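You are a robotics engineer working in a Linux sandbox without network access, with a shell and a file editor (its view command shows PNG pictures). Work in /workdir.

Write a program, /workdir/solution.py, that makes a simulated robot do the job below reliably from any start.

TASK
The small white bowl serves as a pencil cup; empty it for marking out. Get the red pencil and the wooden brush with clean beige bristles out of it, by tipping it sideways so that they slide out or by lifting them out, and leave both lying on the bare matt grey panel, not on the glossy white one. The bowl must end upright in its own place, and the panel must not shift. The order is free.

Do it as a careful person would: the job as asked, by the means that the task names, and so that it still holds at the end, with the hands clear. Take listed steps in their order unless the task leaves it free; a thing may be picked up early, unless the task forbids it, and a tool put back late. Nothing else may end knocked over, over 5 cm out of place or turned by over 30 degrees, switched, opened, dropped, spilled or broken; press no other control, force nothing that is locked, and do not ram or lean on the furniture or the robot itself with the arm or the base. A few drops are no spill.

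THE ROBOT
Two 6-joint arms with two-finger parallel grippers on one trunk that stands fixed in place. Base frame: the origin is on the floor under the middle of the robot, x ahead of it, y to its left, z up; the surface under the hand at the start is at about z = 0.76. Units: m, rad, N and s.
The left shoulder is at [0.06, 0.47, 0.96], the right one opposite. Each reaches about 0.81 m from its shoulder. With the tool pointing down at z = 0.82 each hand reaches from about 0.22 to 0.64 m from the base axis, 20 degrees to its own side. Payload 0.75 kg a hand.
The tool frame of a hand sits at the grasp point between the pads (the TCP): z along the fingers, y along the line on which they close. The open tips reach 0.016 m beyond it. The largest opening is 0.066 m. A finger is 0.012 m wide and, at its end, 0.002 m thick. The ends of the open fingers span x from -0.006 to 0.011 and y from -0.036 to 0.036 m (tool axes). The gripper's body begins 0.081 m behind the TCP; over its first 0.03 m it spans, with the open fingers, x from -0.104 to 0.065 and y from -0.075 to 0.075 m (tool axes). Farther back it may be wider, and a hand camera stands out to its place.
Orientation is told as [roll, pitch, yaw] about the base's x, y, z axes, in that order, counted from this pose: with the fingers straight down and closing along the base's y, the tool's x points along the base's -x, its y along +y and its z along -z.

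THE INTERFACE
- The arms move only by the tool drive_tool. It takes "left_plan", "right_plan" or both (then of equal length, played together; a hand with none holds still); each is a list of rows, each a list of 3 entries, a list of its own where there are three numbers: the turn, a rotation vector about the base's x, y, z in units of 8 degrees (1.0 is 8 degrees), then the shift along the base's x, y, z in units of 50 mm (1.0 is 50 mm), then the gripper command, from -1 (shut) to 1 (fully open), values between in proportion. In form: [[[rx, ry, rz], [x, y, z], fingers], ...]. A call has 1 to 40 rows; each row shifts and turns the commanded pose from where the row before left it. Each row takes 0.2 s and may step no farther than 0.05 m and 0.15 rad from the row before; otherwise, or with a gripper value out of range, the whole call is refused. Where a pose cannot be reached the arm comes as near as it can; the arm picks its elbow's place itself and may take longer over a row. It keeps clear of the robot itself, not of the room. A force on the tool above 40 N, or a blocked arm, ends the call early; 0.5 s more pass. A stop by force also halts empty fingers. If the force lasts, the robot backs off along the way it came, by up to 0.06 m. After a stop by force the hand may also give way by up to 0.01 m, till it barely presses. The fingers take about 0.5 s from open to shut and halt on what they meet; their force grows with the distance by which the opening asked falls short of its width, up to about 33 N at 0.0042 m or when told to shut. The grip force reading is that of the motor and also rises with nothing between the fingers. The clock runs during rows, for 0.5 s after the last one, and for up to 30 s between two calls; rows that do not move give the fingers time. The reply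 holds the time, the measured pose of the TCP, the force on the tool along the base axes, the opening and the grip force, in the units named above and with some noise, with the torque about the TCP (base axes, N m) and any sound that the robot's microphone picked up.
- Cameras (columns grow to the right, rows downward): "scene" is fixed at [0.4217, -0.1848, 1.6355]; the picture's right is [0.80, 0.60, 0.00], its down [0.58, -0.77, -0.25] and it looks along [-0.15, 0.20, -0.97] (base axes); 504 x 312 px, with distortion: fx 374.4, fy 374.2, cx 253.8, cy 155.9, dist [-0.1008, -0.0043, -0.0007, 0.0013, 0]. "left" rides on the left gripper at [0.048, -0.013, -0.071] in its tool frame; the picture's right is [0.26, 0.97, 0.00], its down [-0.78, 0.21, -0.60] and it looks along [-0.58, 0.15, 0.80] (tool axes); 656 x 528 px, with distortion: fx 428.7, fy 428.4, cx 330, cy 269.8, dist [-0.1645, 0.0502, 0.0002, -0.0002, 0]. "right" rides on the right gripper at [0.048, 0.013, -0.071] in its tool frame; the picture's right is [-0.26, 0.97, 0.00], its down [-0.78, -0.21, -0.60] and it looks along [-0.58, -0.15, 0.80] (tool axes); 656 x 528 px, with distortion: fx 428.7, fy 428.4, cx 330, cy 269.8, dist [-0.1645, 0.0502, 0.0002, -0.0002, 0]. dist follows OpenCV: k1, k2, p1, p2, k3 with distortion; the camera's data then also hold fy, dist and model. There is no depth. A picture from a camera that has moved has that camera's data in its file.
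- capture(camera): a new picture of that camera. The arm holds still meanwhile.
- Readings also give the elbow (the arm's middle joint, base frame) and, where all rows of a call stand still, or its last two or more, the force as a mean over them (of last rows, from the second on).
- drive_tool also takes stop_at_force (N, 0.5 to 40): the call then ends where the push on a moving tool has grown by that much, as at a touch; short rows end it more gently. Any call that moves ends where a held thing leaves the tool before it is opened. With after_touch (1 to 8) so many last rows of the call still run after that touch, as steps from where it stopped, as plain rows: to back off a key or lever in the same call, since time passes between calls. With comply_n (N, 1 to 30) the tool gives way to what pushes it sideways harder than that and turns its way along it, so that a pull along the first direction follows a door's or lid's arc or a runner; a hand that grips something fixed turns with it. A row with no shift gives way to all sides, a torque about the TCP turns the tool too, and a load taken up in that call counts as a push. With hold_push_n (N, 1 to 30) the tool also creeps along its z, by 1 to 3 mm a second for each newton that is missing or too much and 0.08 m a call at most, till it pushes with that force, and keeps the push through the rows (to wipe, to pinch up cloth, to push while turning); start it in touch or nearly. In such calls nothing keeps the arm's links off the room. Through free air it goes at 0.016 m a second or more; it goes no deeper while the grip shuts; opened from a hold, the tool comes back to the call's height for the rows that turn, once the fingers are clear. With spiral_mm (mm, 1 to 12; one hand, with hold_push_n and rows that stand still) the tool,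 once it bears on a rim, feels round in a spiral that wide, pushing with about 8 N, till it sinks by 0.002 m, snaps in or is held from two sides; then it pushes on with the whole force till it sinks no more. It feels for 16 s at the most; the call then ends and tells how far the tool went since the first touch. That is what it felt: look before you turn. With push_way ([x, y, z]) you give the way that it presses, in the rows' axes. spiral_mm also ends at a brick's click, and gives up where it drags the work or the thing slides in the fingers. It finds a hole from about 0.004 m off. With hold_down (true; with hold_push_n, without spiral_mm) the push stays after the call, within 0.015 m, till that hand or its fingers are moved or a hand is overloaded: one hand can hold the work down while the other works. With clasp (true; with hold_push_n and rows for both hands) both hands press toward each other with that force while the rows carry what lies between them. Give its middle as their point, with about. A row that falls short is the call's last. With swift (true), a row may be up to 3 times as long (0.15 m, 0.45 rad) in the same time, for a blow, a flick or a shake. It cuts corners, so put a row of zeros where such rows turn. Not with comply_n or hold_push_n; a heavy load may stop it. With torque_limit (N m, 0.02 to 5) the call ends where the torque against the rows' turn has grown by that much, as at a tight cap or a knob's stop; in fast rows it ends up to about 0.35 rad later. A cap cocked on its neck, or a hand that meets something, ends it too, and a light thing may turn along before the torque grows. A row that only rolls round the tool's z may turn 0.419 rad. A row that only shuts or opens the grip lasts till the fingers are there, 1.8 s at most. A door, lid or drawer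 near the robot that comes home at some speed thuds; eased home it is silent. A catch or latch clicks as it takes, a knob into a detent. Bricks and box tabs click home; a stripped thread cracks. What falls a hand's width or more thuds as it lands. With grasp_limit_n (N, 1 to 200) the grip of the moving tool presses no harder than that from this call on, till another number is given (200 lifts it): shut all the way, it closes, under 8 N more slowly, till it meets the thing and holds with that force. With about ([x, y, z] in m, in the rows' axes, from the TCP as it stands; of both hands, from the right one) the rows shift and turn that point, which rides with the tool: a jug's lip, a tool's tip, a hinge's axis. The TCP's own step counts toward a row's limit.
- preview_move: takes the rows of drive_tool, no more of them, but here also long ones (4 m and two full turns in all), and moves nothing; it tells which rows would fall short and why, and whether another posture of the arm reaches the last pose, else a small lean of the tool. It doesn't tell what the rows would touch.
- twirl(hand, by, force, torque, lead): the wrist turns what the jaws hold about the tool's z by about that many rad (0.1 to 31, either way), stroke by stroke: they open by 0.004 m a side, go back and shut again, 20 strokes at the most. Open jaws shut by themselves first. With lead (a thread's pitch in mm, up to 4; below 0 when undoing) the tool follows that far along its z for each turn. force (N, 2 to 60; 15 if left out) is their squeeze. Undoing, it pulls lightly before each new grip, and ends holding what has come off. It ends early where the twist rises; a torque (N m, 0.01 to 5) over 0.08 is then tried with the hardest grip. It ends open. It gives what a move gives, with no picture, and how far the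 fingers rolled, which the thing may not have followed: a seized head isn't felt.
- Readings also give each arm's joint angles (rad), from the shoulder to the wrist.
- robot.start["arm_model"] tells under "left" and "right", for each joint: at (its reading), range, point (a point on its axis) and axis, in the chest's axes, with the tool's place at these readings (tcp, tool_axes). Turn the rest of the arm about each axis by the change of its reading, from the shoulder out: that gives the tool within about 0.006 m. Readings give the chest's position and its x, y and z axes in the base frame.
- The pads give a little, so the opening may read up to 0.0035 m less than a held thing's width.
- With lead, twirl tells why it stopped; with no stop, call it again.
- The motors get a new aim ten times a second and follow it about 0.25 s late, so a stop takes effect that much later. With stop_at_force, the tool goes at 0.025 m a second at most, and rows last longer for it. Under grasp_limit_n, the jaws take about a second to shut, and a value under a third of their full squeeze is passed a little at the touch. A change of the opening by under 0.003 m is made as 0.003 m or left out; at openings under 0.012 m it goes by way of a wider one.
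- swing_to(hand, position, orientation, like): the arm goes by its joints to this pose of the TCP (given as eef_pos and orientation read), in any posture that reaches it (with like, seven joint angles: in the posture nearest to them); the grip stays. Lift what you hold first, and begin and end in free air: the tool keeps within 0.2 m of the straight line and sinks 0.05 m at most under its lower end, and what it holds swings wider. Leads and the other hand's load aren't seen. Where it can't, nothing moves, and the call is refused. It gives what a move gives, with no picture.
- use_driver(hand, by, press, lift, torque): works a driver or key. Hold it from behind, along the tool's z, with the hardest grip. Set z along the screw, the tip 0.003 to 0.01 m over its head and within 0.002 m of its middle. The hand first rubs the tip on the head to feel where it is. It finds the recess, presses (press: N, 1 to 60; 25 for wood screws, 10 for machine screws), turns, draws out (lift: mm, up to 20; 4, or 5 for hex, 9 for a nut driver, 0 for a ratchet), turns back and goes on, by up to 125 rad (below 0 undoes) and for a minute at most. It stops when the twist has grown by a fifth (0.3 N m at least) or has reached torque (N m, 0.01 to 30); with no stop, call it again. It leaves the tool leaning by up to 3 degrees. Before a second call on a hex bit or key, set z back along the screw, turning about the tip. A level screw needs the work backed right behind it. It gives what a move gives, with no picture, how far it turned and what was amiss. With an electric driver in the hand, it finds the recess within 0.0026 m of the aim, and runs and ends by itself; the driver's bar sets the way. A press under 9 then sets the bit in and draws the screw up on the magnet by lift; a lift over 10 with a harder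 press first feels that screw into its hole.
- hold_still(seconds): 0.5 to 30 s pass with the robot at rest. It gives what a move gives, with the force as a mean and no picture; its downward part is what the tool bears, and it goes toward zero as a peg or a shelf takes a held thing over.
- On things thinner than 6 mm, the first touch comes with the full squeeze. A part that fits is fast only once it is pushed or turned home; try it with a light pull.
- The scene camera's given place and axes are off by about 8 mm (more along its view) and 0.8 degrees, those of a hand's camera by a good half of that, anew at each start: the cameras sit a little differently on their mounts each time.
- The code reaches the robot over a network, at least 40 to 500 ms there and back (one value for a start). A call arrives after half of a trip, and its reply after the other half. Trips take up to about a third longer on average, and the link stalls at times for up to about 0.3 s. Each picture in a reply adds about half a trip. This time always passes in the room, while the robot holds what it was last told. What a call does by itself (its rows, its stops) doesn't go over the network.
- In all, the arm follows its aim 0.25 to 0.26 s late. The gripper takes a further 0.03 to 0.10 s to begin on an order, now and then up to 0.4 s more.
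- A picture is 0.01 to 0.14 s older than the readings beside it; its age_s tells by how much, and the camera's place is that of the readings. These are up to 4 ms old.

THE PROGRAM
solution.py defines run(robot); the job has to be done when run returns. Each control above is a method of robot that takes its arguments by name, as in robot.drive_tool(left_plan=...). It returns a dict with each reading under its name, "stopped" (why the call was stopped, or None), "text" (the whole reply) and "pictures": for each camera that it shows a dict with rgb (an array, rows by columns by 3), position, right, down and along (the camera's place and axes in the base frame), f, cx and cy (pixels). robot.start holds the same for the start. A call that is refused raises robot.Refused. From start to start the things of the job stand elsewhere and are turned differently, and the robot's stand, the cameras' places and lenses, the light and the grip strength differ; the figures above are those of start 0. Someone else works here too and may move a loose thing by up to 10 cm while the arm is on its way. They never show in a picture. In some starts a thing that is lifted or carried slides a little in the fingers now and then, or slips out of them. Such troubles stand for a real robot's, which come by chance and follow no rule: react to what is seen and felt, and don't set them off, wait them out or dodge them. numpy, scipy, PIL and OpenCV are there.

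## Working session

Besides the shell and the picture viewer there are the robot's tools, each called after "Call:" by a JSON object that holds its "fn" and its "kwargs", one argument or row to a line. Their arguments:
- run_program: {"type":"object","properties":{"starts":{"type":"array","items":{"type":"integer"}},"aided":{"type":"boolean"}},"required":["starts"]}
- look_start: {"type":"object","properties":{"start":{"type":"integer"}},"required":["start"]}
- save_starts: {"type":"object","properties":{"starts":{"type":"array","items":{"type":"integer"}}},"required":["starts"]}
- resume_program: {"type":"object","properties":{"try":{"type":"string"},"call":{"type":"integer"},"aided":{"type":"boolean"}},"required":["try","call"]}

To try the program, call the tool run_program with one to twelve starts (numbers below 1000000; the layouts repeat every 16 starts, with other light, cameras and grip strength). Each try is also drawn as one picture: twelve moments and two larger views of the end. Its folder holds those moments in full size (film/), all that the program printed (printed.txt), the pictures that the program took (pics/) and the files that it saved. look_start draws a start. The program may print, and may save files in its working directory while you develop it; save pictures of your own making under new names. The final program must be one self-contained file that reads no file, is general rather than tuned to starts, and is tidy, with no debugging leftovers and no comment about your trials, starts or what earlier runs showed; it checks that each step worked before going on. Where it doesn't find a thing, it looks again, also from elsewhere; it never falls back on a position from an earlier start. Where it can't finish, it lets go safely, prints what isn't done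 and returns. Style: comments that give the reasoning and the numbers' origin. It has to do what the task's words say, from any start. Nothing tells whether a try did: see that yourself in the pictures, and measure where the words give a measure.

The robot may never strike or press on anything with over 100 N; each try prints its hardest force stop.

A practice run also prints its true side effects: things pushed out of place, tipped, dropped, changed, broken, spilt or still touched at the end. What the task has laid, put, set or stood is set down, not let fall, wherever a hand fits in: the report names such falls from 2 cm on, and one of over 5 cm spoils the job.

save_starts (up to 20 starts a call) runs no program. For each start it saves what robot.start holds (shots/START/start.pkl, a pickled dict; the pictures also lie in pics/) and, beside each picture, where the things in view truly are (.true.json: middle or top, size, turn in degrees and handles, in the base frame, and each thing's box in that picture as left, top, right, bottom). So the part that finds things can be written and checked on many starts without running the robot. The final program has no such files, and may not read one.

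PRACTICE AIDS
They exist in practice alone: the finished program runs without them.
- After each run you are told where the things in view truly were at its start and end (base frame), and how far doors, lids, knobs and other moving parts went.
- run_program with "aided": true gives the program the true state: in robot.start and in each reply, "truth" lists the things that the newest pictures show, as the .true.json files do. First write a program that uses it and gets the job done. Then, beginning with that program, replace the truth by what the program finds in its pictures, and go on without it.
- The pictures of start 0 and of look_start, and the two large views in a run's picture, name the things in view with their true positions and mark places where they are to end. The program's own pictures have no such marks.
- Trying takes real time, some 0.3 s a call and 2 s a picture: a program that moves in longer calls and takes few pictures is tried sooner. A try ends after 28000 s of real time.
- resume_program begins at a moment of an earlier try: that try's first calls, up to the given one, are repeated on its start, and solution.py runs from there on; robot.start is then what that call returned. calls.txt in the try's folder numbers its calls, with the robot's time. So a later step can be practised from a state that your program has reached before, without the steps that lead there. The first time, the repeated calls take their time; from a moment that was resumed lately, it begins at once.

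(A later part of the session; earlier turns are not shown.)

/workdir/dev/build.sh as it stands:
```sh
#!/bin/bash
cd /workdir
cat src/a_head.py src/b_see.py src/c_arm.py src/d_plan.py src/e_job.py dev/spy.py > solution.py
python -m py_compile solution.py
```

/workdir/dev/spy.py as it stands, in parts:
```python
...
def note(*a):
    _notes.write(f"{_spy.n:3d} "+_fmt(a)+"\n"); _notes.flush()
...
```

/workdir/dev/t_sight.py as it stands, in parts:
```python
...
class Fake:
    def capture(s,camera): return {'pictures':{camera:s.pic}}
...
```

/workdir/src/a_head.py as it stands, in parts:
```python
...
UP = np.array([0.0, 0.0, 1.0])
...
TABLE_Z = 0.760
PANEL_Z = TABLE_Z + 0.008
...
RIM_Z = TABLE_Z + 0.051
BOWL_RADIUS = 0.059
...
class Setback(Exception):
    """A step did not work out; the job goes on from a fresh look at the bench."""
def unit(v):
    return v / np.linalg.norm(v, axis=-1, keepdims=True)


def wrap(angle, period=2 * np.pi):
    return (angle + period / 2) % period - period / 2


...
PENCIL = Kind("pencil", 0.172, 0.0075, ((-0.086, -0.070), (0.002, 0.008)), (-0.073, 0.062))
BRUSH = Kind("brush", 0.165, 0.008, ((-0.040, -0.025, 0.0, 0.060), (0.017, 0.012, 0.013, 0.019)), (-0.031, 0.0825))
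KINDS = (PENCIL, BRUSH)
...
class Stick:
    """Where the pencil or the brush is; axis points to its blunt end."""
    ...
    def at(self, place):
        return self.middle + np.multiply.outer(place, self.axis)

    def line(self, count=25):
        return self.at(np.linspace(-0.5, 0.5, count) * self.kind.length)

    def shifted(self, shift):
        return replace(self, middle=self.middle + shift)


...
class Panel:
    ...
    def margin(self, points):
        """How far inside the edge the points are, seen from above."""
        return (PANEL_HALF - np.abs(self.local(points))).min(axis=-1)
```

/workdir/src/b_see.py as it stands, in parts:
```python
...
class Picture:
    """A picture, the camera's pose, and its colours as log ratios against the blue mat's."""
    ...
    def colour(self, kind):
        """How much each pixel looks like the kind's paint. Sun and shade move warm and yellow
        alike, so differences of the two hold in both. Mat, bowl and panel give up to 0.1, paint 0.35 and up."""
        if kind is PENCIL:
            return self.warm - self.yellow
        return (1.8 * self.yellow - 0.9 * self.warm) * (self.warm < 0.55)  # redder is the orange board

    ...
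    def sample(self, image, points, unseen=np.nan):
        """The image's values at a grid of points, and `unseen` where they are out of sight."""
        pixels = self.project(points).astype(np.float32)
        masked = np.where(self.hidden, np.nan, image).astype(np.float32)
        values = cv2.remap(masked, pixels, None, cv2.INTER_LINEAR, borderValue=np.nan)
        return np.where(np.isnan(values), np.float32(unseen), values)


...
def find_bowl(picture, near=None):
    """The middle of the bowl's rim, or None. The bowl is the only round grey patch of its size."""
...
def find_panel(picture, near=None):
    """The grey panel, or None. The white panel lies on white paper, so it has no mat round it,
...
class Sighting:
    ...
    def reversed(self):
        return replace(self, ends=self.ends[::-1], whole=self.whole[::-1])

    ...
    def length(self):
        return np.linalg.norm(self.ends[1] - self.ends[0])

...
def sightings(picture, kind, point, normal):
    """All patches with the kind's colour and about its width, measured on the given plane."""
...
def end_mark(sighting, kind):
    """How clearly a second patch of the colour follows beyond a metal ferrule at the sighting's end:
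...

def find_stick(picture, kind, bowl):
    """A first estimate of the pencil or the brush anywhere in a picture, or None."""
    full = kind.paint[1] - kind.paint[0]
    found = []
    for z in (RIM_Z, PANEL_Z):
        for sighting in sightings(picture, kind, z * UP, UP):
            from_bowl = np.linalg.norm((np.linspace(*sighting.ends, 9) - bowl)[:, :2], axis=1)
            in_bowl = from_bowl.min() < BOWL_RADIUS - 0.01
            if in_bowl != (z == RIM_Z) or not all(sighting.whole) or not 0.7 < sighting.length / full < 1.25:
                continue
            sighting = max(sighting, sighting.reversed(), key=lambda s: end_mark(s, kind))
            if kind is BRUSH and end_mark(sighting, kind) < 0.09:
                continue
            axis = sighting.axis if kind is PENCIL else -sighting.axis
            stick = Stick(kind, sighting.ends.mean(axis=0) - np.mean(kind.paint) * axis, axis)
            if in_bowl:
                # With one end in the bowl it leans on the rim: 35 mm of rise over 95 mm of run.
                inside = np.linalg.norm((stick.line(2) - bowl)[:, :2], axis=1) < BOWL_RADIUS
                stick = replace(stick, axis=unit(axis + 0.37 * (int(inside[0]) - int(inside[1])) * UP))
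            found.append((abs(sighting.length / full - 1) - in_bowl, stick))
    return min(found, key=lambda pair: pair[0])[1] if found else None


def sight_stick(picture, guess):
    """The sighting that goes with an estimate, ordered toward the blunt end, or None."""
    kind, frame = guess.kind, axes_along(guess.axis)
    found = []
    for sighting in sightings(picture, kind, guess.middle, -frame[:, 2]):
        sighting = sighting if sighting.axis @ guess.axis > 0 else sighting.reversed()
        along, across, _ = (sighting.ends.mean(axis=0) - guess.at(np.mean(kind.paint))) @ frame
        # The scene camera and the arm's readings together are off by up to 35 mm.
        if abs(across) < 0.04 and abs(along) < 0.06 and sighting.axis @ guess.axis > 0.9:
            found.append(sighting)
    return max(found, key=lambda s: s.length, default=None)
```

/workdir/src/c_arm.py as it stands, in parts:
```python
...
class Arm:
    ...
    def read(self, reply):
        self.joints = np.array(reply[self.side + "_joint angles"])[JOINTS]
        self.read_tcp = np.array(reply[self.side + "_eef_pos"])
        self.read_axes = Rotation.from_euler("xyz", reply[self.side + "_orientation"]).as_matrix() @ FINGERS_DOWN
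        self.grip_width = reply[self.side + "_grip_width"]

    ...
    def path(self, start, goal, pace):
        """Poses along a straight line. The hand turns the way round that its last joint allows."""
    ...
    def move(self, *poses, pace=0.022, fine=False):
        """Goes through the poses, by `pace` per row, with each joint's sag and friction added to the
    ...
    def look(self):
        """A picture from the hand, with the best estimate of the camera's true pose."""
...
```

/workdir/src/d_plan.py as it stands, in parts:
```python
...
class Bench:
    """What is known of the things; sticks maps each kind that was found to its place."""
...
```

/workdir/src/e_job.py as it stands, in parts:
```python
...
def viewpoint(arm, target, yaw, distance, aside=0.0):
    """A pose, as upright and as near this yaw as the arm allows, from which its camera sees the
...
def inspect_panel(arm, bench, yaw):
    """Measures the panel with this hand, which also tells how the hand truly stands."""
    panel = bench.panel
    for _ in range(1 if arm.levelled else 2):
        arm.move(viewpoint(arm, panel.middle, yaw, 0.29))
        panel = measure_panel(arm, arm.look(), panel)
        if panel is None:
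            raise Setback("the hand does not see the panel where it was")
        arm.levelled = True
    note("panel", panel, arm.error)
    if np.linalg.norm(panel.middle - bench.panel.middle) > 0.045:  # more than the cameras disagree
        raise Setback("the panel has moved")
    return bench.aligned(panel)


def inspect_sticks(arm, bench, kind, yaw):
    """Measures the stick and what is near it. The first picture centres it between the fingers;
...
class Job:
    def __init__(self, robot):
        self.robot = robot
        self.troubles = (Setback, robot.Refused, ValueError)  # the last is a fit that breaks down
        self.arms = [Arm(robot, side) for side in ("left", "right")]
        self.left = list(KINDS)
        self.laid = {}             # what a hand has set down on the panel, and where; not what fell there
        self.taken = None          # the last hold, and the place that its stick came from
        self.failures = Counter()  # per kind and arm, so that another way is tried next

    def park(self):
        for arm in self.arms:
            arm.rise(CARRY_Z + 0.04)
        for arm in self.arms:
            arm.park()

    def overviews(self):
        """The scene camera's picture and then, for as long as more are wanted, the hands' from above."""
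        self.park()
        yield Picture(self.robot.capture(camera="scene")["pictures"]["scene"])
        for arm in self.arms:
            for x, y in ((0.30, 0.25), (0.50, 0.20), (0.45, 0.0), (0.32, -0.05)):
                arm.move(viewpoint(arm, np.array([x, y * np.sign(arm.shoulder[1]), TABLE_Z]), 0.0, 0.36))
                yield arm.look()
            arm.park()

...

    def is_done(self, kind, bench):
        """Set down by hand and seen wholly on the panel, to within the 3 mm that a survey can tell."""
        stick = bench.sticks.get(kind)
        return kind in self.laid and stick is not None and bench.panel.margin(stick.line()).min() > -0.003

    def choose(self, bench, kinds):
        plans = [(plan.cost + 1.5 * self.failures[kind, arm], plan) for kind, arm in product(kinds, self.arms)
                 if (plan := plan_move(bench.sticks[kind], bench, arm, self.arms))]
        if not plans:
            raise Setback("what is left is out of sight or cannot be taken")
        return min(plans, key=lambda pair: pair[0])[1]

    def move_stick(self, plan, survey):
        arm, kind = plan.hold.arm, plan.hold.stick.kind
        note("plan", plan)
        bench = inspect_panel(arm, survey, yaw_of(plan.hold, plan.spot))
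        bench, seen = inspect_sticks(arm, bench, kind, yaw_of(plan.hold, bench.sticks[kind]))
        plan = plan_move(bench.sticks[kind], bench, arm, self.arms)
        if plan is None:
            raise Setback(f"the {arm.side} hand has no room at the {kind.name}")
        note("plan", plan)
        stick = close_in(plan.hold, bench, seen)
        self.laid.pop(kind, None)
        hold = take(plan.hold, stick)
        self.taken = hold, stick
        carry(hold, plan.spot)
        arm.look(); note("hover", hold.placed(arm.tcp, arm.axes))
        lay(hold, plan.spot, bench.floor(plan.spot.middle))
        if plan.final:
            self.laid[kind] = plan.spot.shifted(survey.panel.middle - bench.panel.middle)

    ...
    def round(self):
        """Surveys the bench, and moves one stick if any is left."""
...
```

View /workdir/view/a.png

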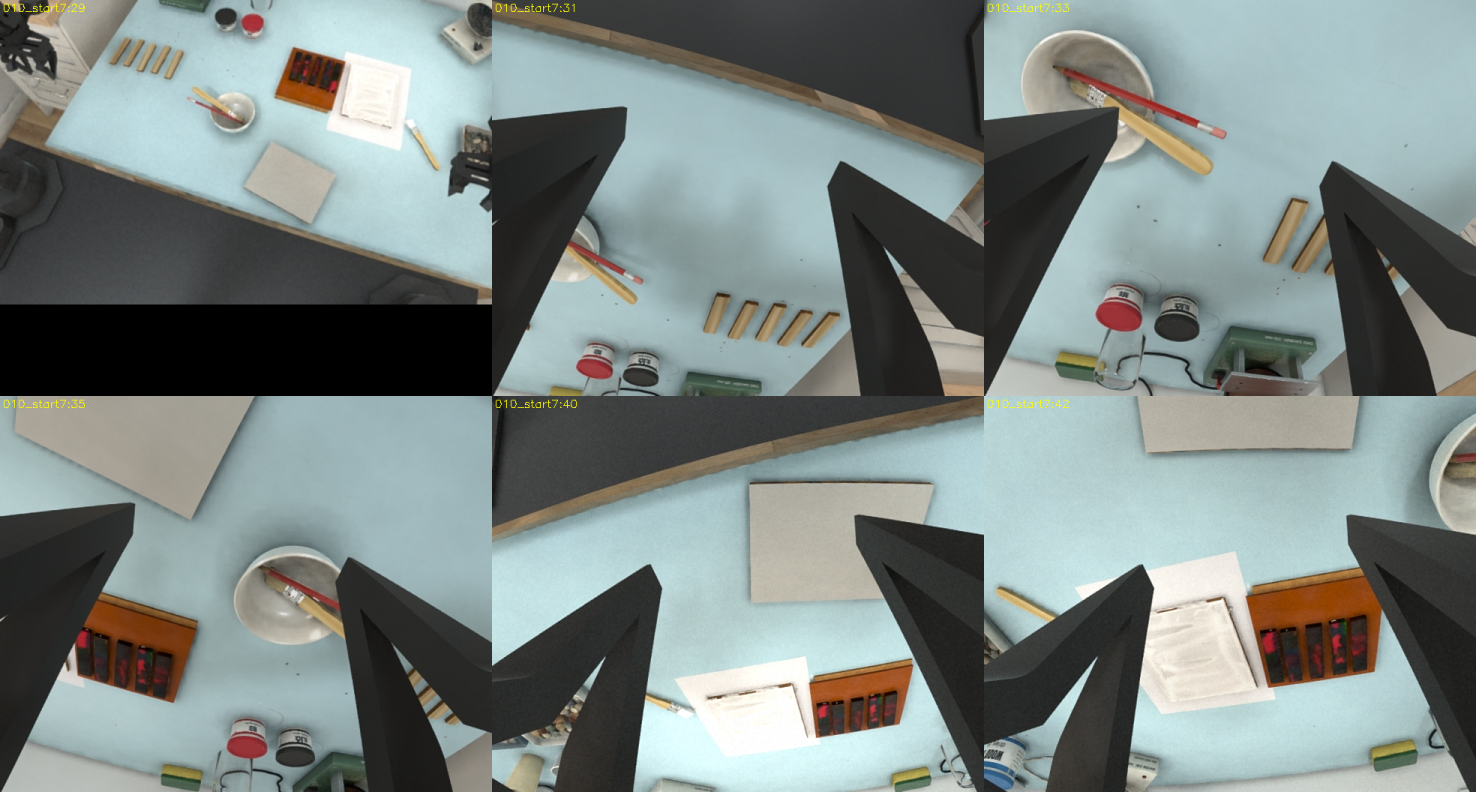

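```bash
cd /workdir && python - <<'E'
p='src/b_see.py'; s=open(p).read()
i=s.index("def find_stick"); j=s.index("def sight_stick")
s=s[:i]+'''def find_stick(picture, kind, bowl, panel):
    """A first estimate of the pencil or the brush anywhere in a picture, or None. In the bowl and on
    the panel there is nothing like them but each other; elsewhere they must show in full."""
    found = []
    for z in (RIM_Z, PANEL_Z):
        for sighting in sightings(picture, kind, z * UP, UP):
            in_bowl = np.linalg.norm((np.linspace(*sighting.ends, 9) - bowl)[:, :2], axis=1).min() < BOWL_RADIUS - 0.01
            share = sighting.length / np.ptp(kind.paint)
            marks = [end_mark(each, kind) for each in (sighting.reversed(), sighting)]
            in_full = all(sighting.whole) and (kind is PENCIL or max(marks) > 0.09)
            on_panel = panel.margin(sighting.ends.mean(axis=0)) > 0
            if in_bowl != (z == RIM_Z) or not 0.7 < share < 1.25 or not (in_bowl or on_panel or in_full):
                continue
            # Order the ends toward the blunt one. Bristles that do not show lie toward the middle.
            remote = np.linalg.norm(sighting.ends - (bowl if in_bowl else panel.middle), axis=1)
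            order = marks if kind is PENCIL else -np.array(marks) if max(marks) > 0.09 else remote
            ends = sighting.ends[np.argsort(order)]
            stick = stick_through(kind, ends)
            if in_bowl:
                # With one end in the bowl it leans on the rim, rising by 0.35 of its length.
                inside = np.linalg.norm((stick.line(2) - bowl)[:, :2], axis=1) < BOWL_RADIUS
                raised, rays = 0.35 * (int(inside[0]) - int(inside[1])) * np.array(kind.paint), ends - picture.place
                stick = stick_through(kind, ends + rays * (raised / rays[:, 2])[:, None])
            found.append((abs(share - 1) - (in_bowl or on_panel), stick))
    return min(found, key=lambda pair: pair[0])[1] if found else None


def stick_through(kind, ends):
    axis = unit(ends[1] - ends[0])
    return Stick(kind, ends.mean(axis=0) - np.mean(kind.paint) * axis, axis)


def is_covered(picture, stick):
    """Whether the other one lies across the stick, so that it would be flung off if this were lifted."""
    other = PENCIL if stick.kind is BRUSH else BRUSH
    places = np.arange(-0.065, 0.080, 0.002)  # not the pencil's point, which is wood like the brush
    return picture.sample(picture.colour(other), stick.at(places)[None], 0.0).max() > 0.2


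'''+s[j:]
open(p,'w').write(s)

p='src/e_job.py'; s=open(p).read()
s=s.replace('''    if np.linalg.norm(panel.middle - bench.panel.middle) > 0.045:  # more than the cameras disagree
        raise Setback("the panel has moved")
''','')
i=s.index("    def overviews"); j=s.index("    def is_done")
s=s[:i]+'''    def overviews(self, likely):
        """The scene camera's picture and then, for as long as more are wanted, the hands' from above:
        first of the likely places, which the caller fills in as it finds them, then of the whole bench."""
        self.park()
        picture = Picture(self.robot.capture(camera="scene")["pictures"]["scene"])
        picture.place += self.scene_shift
        yield picture
        for arm in self.arms:
            side = np.sign(arm.shoulder[1])
            for x, y in [place[:2] for place in likely] + [(0.50, 0.20 * side), (0.32, 0.22 * side), (0.32, 0.0)]:
                with suppress(Setback):
                    arm.move(viewpoint(arm, np.array([x, y, TABLE_Z]), 0.0, 0.36))
                    yield arm.look()
            arm.park()

    def survey(self):
        """Finds the bowl, the panel and the sticks, as far as any camera shows them."""
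        first, bowl, panel, sticks, likely = None, None, None, {}, []
        for picture in self.overviews(likely):
            first, seen = first or picture, find_panel(picture)
            panel = panel or seen
            if seen and np.linalg.norm(panel.middle - seen.middle) < 0.06:
                picture.place += panel.middle - seen.middle  # brings the cameras to agree
            bowl = find_bowl(picture) if bowl is None else bowl
            if bowl is not None and panel:
                likely[:] = bowl, panel.middle
                sticks = {kind: stick for kind in KINDS if (stick := sticks.get(kind) or find_stick(picture, kind, bowl, panel))}
            if len(sticks) == len(KINDS):
                break
        self.park()
        if not likely:
            raise Setback("the bowl or the grey panel is not in sight")
        note("survey", panel, bowl, *sticks.values(), [is_covered(first, s) for s in sticks.values()])
        return Bench(first, panel, bowl, sticks)

'''+s[j:]
s=s.replace('''        plans = [(plan.cost + 1.5 * self.failures[kind, arm], plan) for kind, arm in product(kinds, self.arms)
                 if''','''        plans = [(plan.cost + 1.5 * self.failures[kind, arm] + 4 * is_covered(bench.picture, bench.sticks[kind]), plan)
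                 for kind, arm in product(kinds, self.arms)
                 if''')
s=s.replace('''        bench, seen = inspect_sticks(arm''','''        # Later plans profit from what the hand tells of the scene camera's error, which is under 4 cm.
        self.scene_shift = np.clip(self.scene_shift + bench.panel.middle - survey.panel.middle, -0.04, 0.04)
        bench, seen = inspect_sticks(arm''')
s=s.replace("plan.spot.shifted(survey.panel.middle - bench.panel.middle)","plan.spot")
s=s.replace('''        self.taken = None          #''','''        self.scene_shift = np.zeros(3)
        self.taken = None          #''')
open(p,'w').write(s)
E
cat > dev/t_scene.py <<'E'
import sys,json,pickle,time,glob; sys.path.insert(0,'dev')
exec(open('src/a_head.py').read()+open('src/b_see.py').read())
np.set_printoptions(precision=0,suppress=True,linewidth=200)
# all scene pictures of aided runs against the truth; prints only what is off
errs=[]
for pat in sys.argv[1:]:
  for r in sorted(glob.glob(f'runs/{pat}*')):
    start,log=pickle.load(open(r+'/log.pkl','rb')); T={}
    for i,(n,k,rep) in enumerate([('',{},start)]+log):
        if not isinstance(rep,dict): continue
        for t in rep.get('truth',[]):
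            if t['name']=='bare panel' and 'top' in t: T['top']=t
            elif 'centre' in t: T[t['name']]=t
        if n!='capture' or k['camera']!='scene': continue
        p=Picture(rep['pictures']['scene']); b=find_bowl(p); pa=find_panel(p)
        if b is None or pa is None: print(r,i,'no bowl/panel',b,pa); continue
        off=pa.middle-T['top']['top']
        for kind,nm in ((PENCIL,'pencil'),(BRUSH,'paint brush')):
            st=find_stick(p,kind,b,pa)
            if st is None: print(r,i,nm,'None'); continue
            e=(st.middle-off-T[nm]['centre'])*1e3; dy=np.degrees(wrap(np.arctan2(st.axis[1],st.axis[0])-np.radians(T[nm]['yaw']+180)))
            errs.append((*e,dy,T[nm]['centre'][2]<0.78))
            if np.abs(e[:2]).max()>12 or abs(dy)>8 or is_covered(p,st): print(r,i,nm,e,round(dy),'covered' if is_covered(p,st) else '')
E=np.array(errs)
for f in (0,1): print('flat' if f else 'bowl',(E[:,4]==f).sum(),np.round(E[E[:,4]==f].mean(0),1).tolist(),np.round(E[E[:,4]==f].std(0),1).tolist())
E
python dev/t_scene.py 008 009 010
```

```text
runs/008_start3 27 pencil None
runs/009_start6 59 paint brush None
bowl 70 [-0.0, -2.1, 1.0, 0.1, 0.0] [2.7, 3.2, 2.9, 1.0, 0.0]
flat 58 [0.6, -0.8, -3.3, -0.2, 1.0] [2.2, 2.5, 2.5, 0.6, 0.0]
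```

```bash
cd /workdir && grep -n "TRUE pen\|STOP" runs/008_start3/notes.txt | cut -c1-120; python - <<'E'
import pickle,cv2,numpy as np
exec(open('src/a_head.py').read()+open('src/b_see.py').read())
start,log=pickle.load(open('runs/008_start3/log.pkl','rb')); d=log[26][2]['pictures']['scene']; p=Picture(d)
c=np.clip(p.colour(PENCIL)*400,0,255).astype(np.uint8); im=np.hstack([d['rgb'][:,:,::-1],cv2.merge([c,c,(p.hidden*120).astype(np.uint8)|c])])
cv2.imwrite('view/a.png',cv2.resize(im,None,fx=1.5,fy=1.5))
for s in sightings(p,PENCIL,PANEL_Z*UP,UP): print(s.ends,s.length,s.width,s.whole)
E
```

```text
1:  5    TRUE pencil [435.  49. 810.] -90.0 23 [0.778, 0.842]
15: 23 STOPPED stopped in row 8 (right hand): the held thing left the tool; the commanded pose is now the measured one t
16: 27    TRUE pencil [436.  48. 810.] -90.0 23 [0.778, 0.842]
28: 44    TRUE pencil [438.  48. 810.] -92.0 23 [0.778, 0.841]
42: 69    TRUE pencil [ 317. -219.  871.] -165.0 38 [0.866, 0.877]
46: 77    TRUE pencil [ 315. -223.  772.] -165.0 36 [0.766, 0.777]
[[ 0.77232175 -0.22871334  0.768     ]
 [ 0.69072013 -0.22843771  0.768     ]] 0.08160208041166106 0.010475016996207643 (np.False_, np.True_)
[[0.46452957 0.11619468 0.768     ]
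 [0.45633536 0.03765279 0.768     ]] 0.07896817360919023 0.006820483605965087 (np.True_, np.True_)
```

View /workdir/view/a.png

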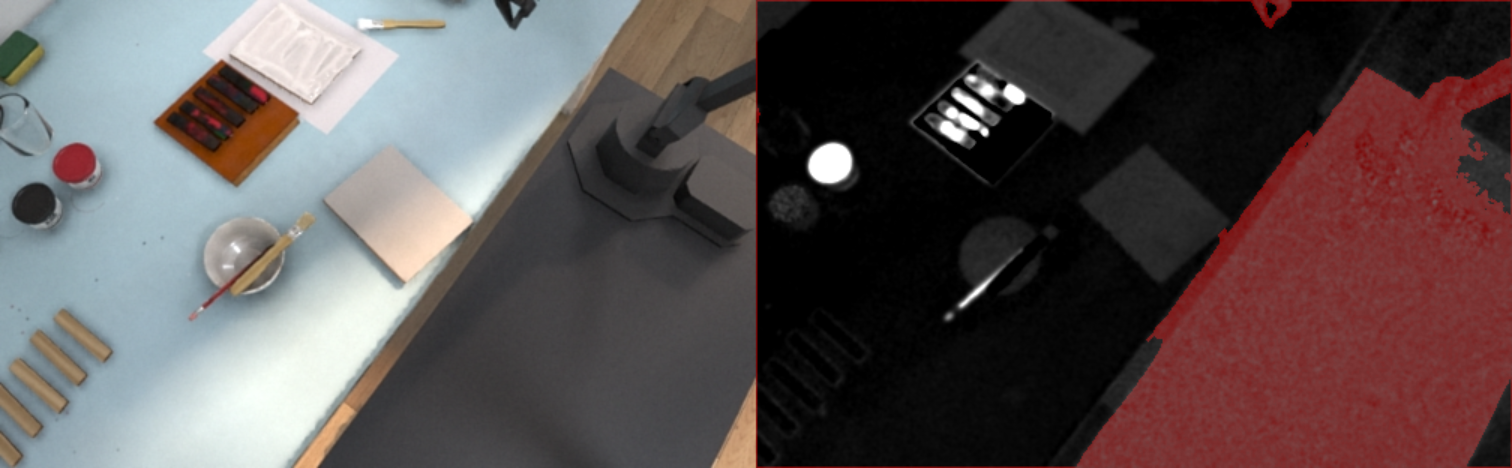

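```bash
cd /workdir && python - <<'E'
p='src/b_see.py'; s=open(p).read()
s=s.replace("in_full = all(sighting.whole) and (kind","in_full = share > 0.7 and all(sighting.whole) and (kind")
s=s.replace("not 0.7 < share < 1.25 or not (in_bowl","not 0.45 < share < 1.25 or not (in_bowl")
open(p,'w').write(s)
E
python dev/t_scene.py 008 009 010; dev/build.sh
```

```text
runs/008_start3 27 pencil [-2. 20.  2.] 8 
runs/009_start6 59 paint brush None
bowl 71 [-0.1, -1.8, 1.0, 0.2, 0.0] [2.7, 4.1, 2.9, 1.4, 0.0]
flat 58 [0.6, -0.8, -3.3, -0.2, 1.0] [2.2, 2.5, 2.5, 0.6, 0.0]
```

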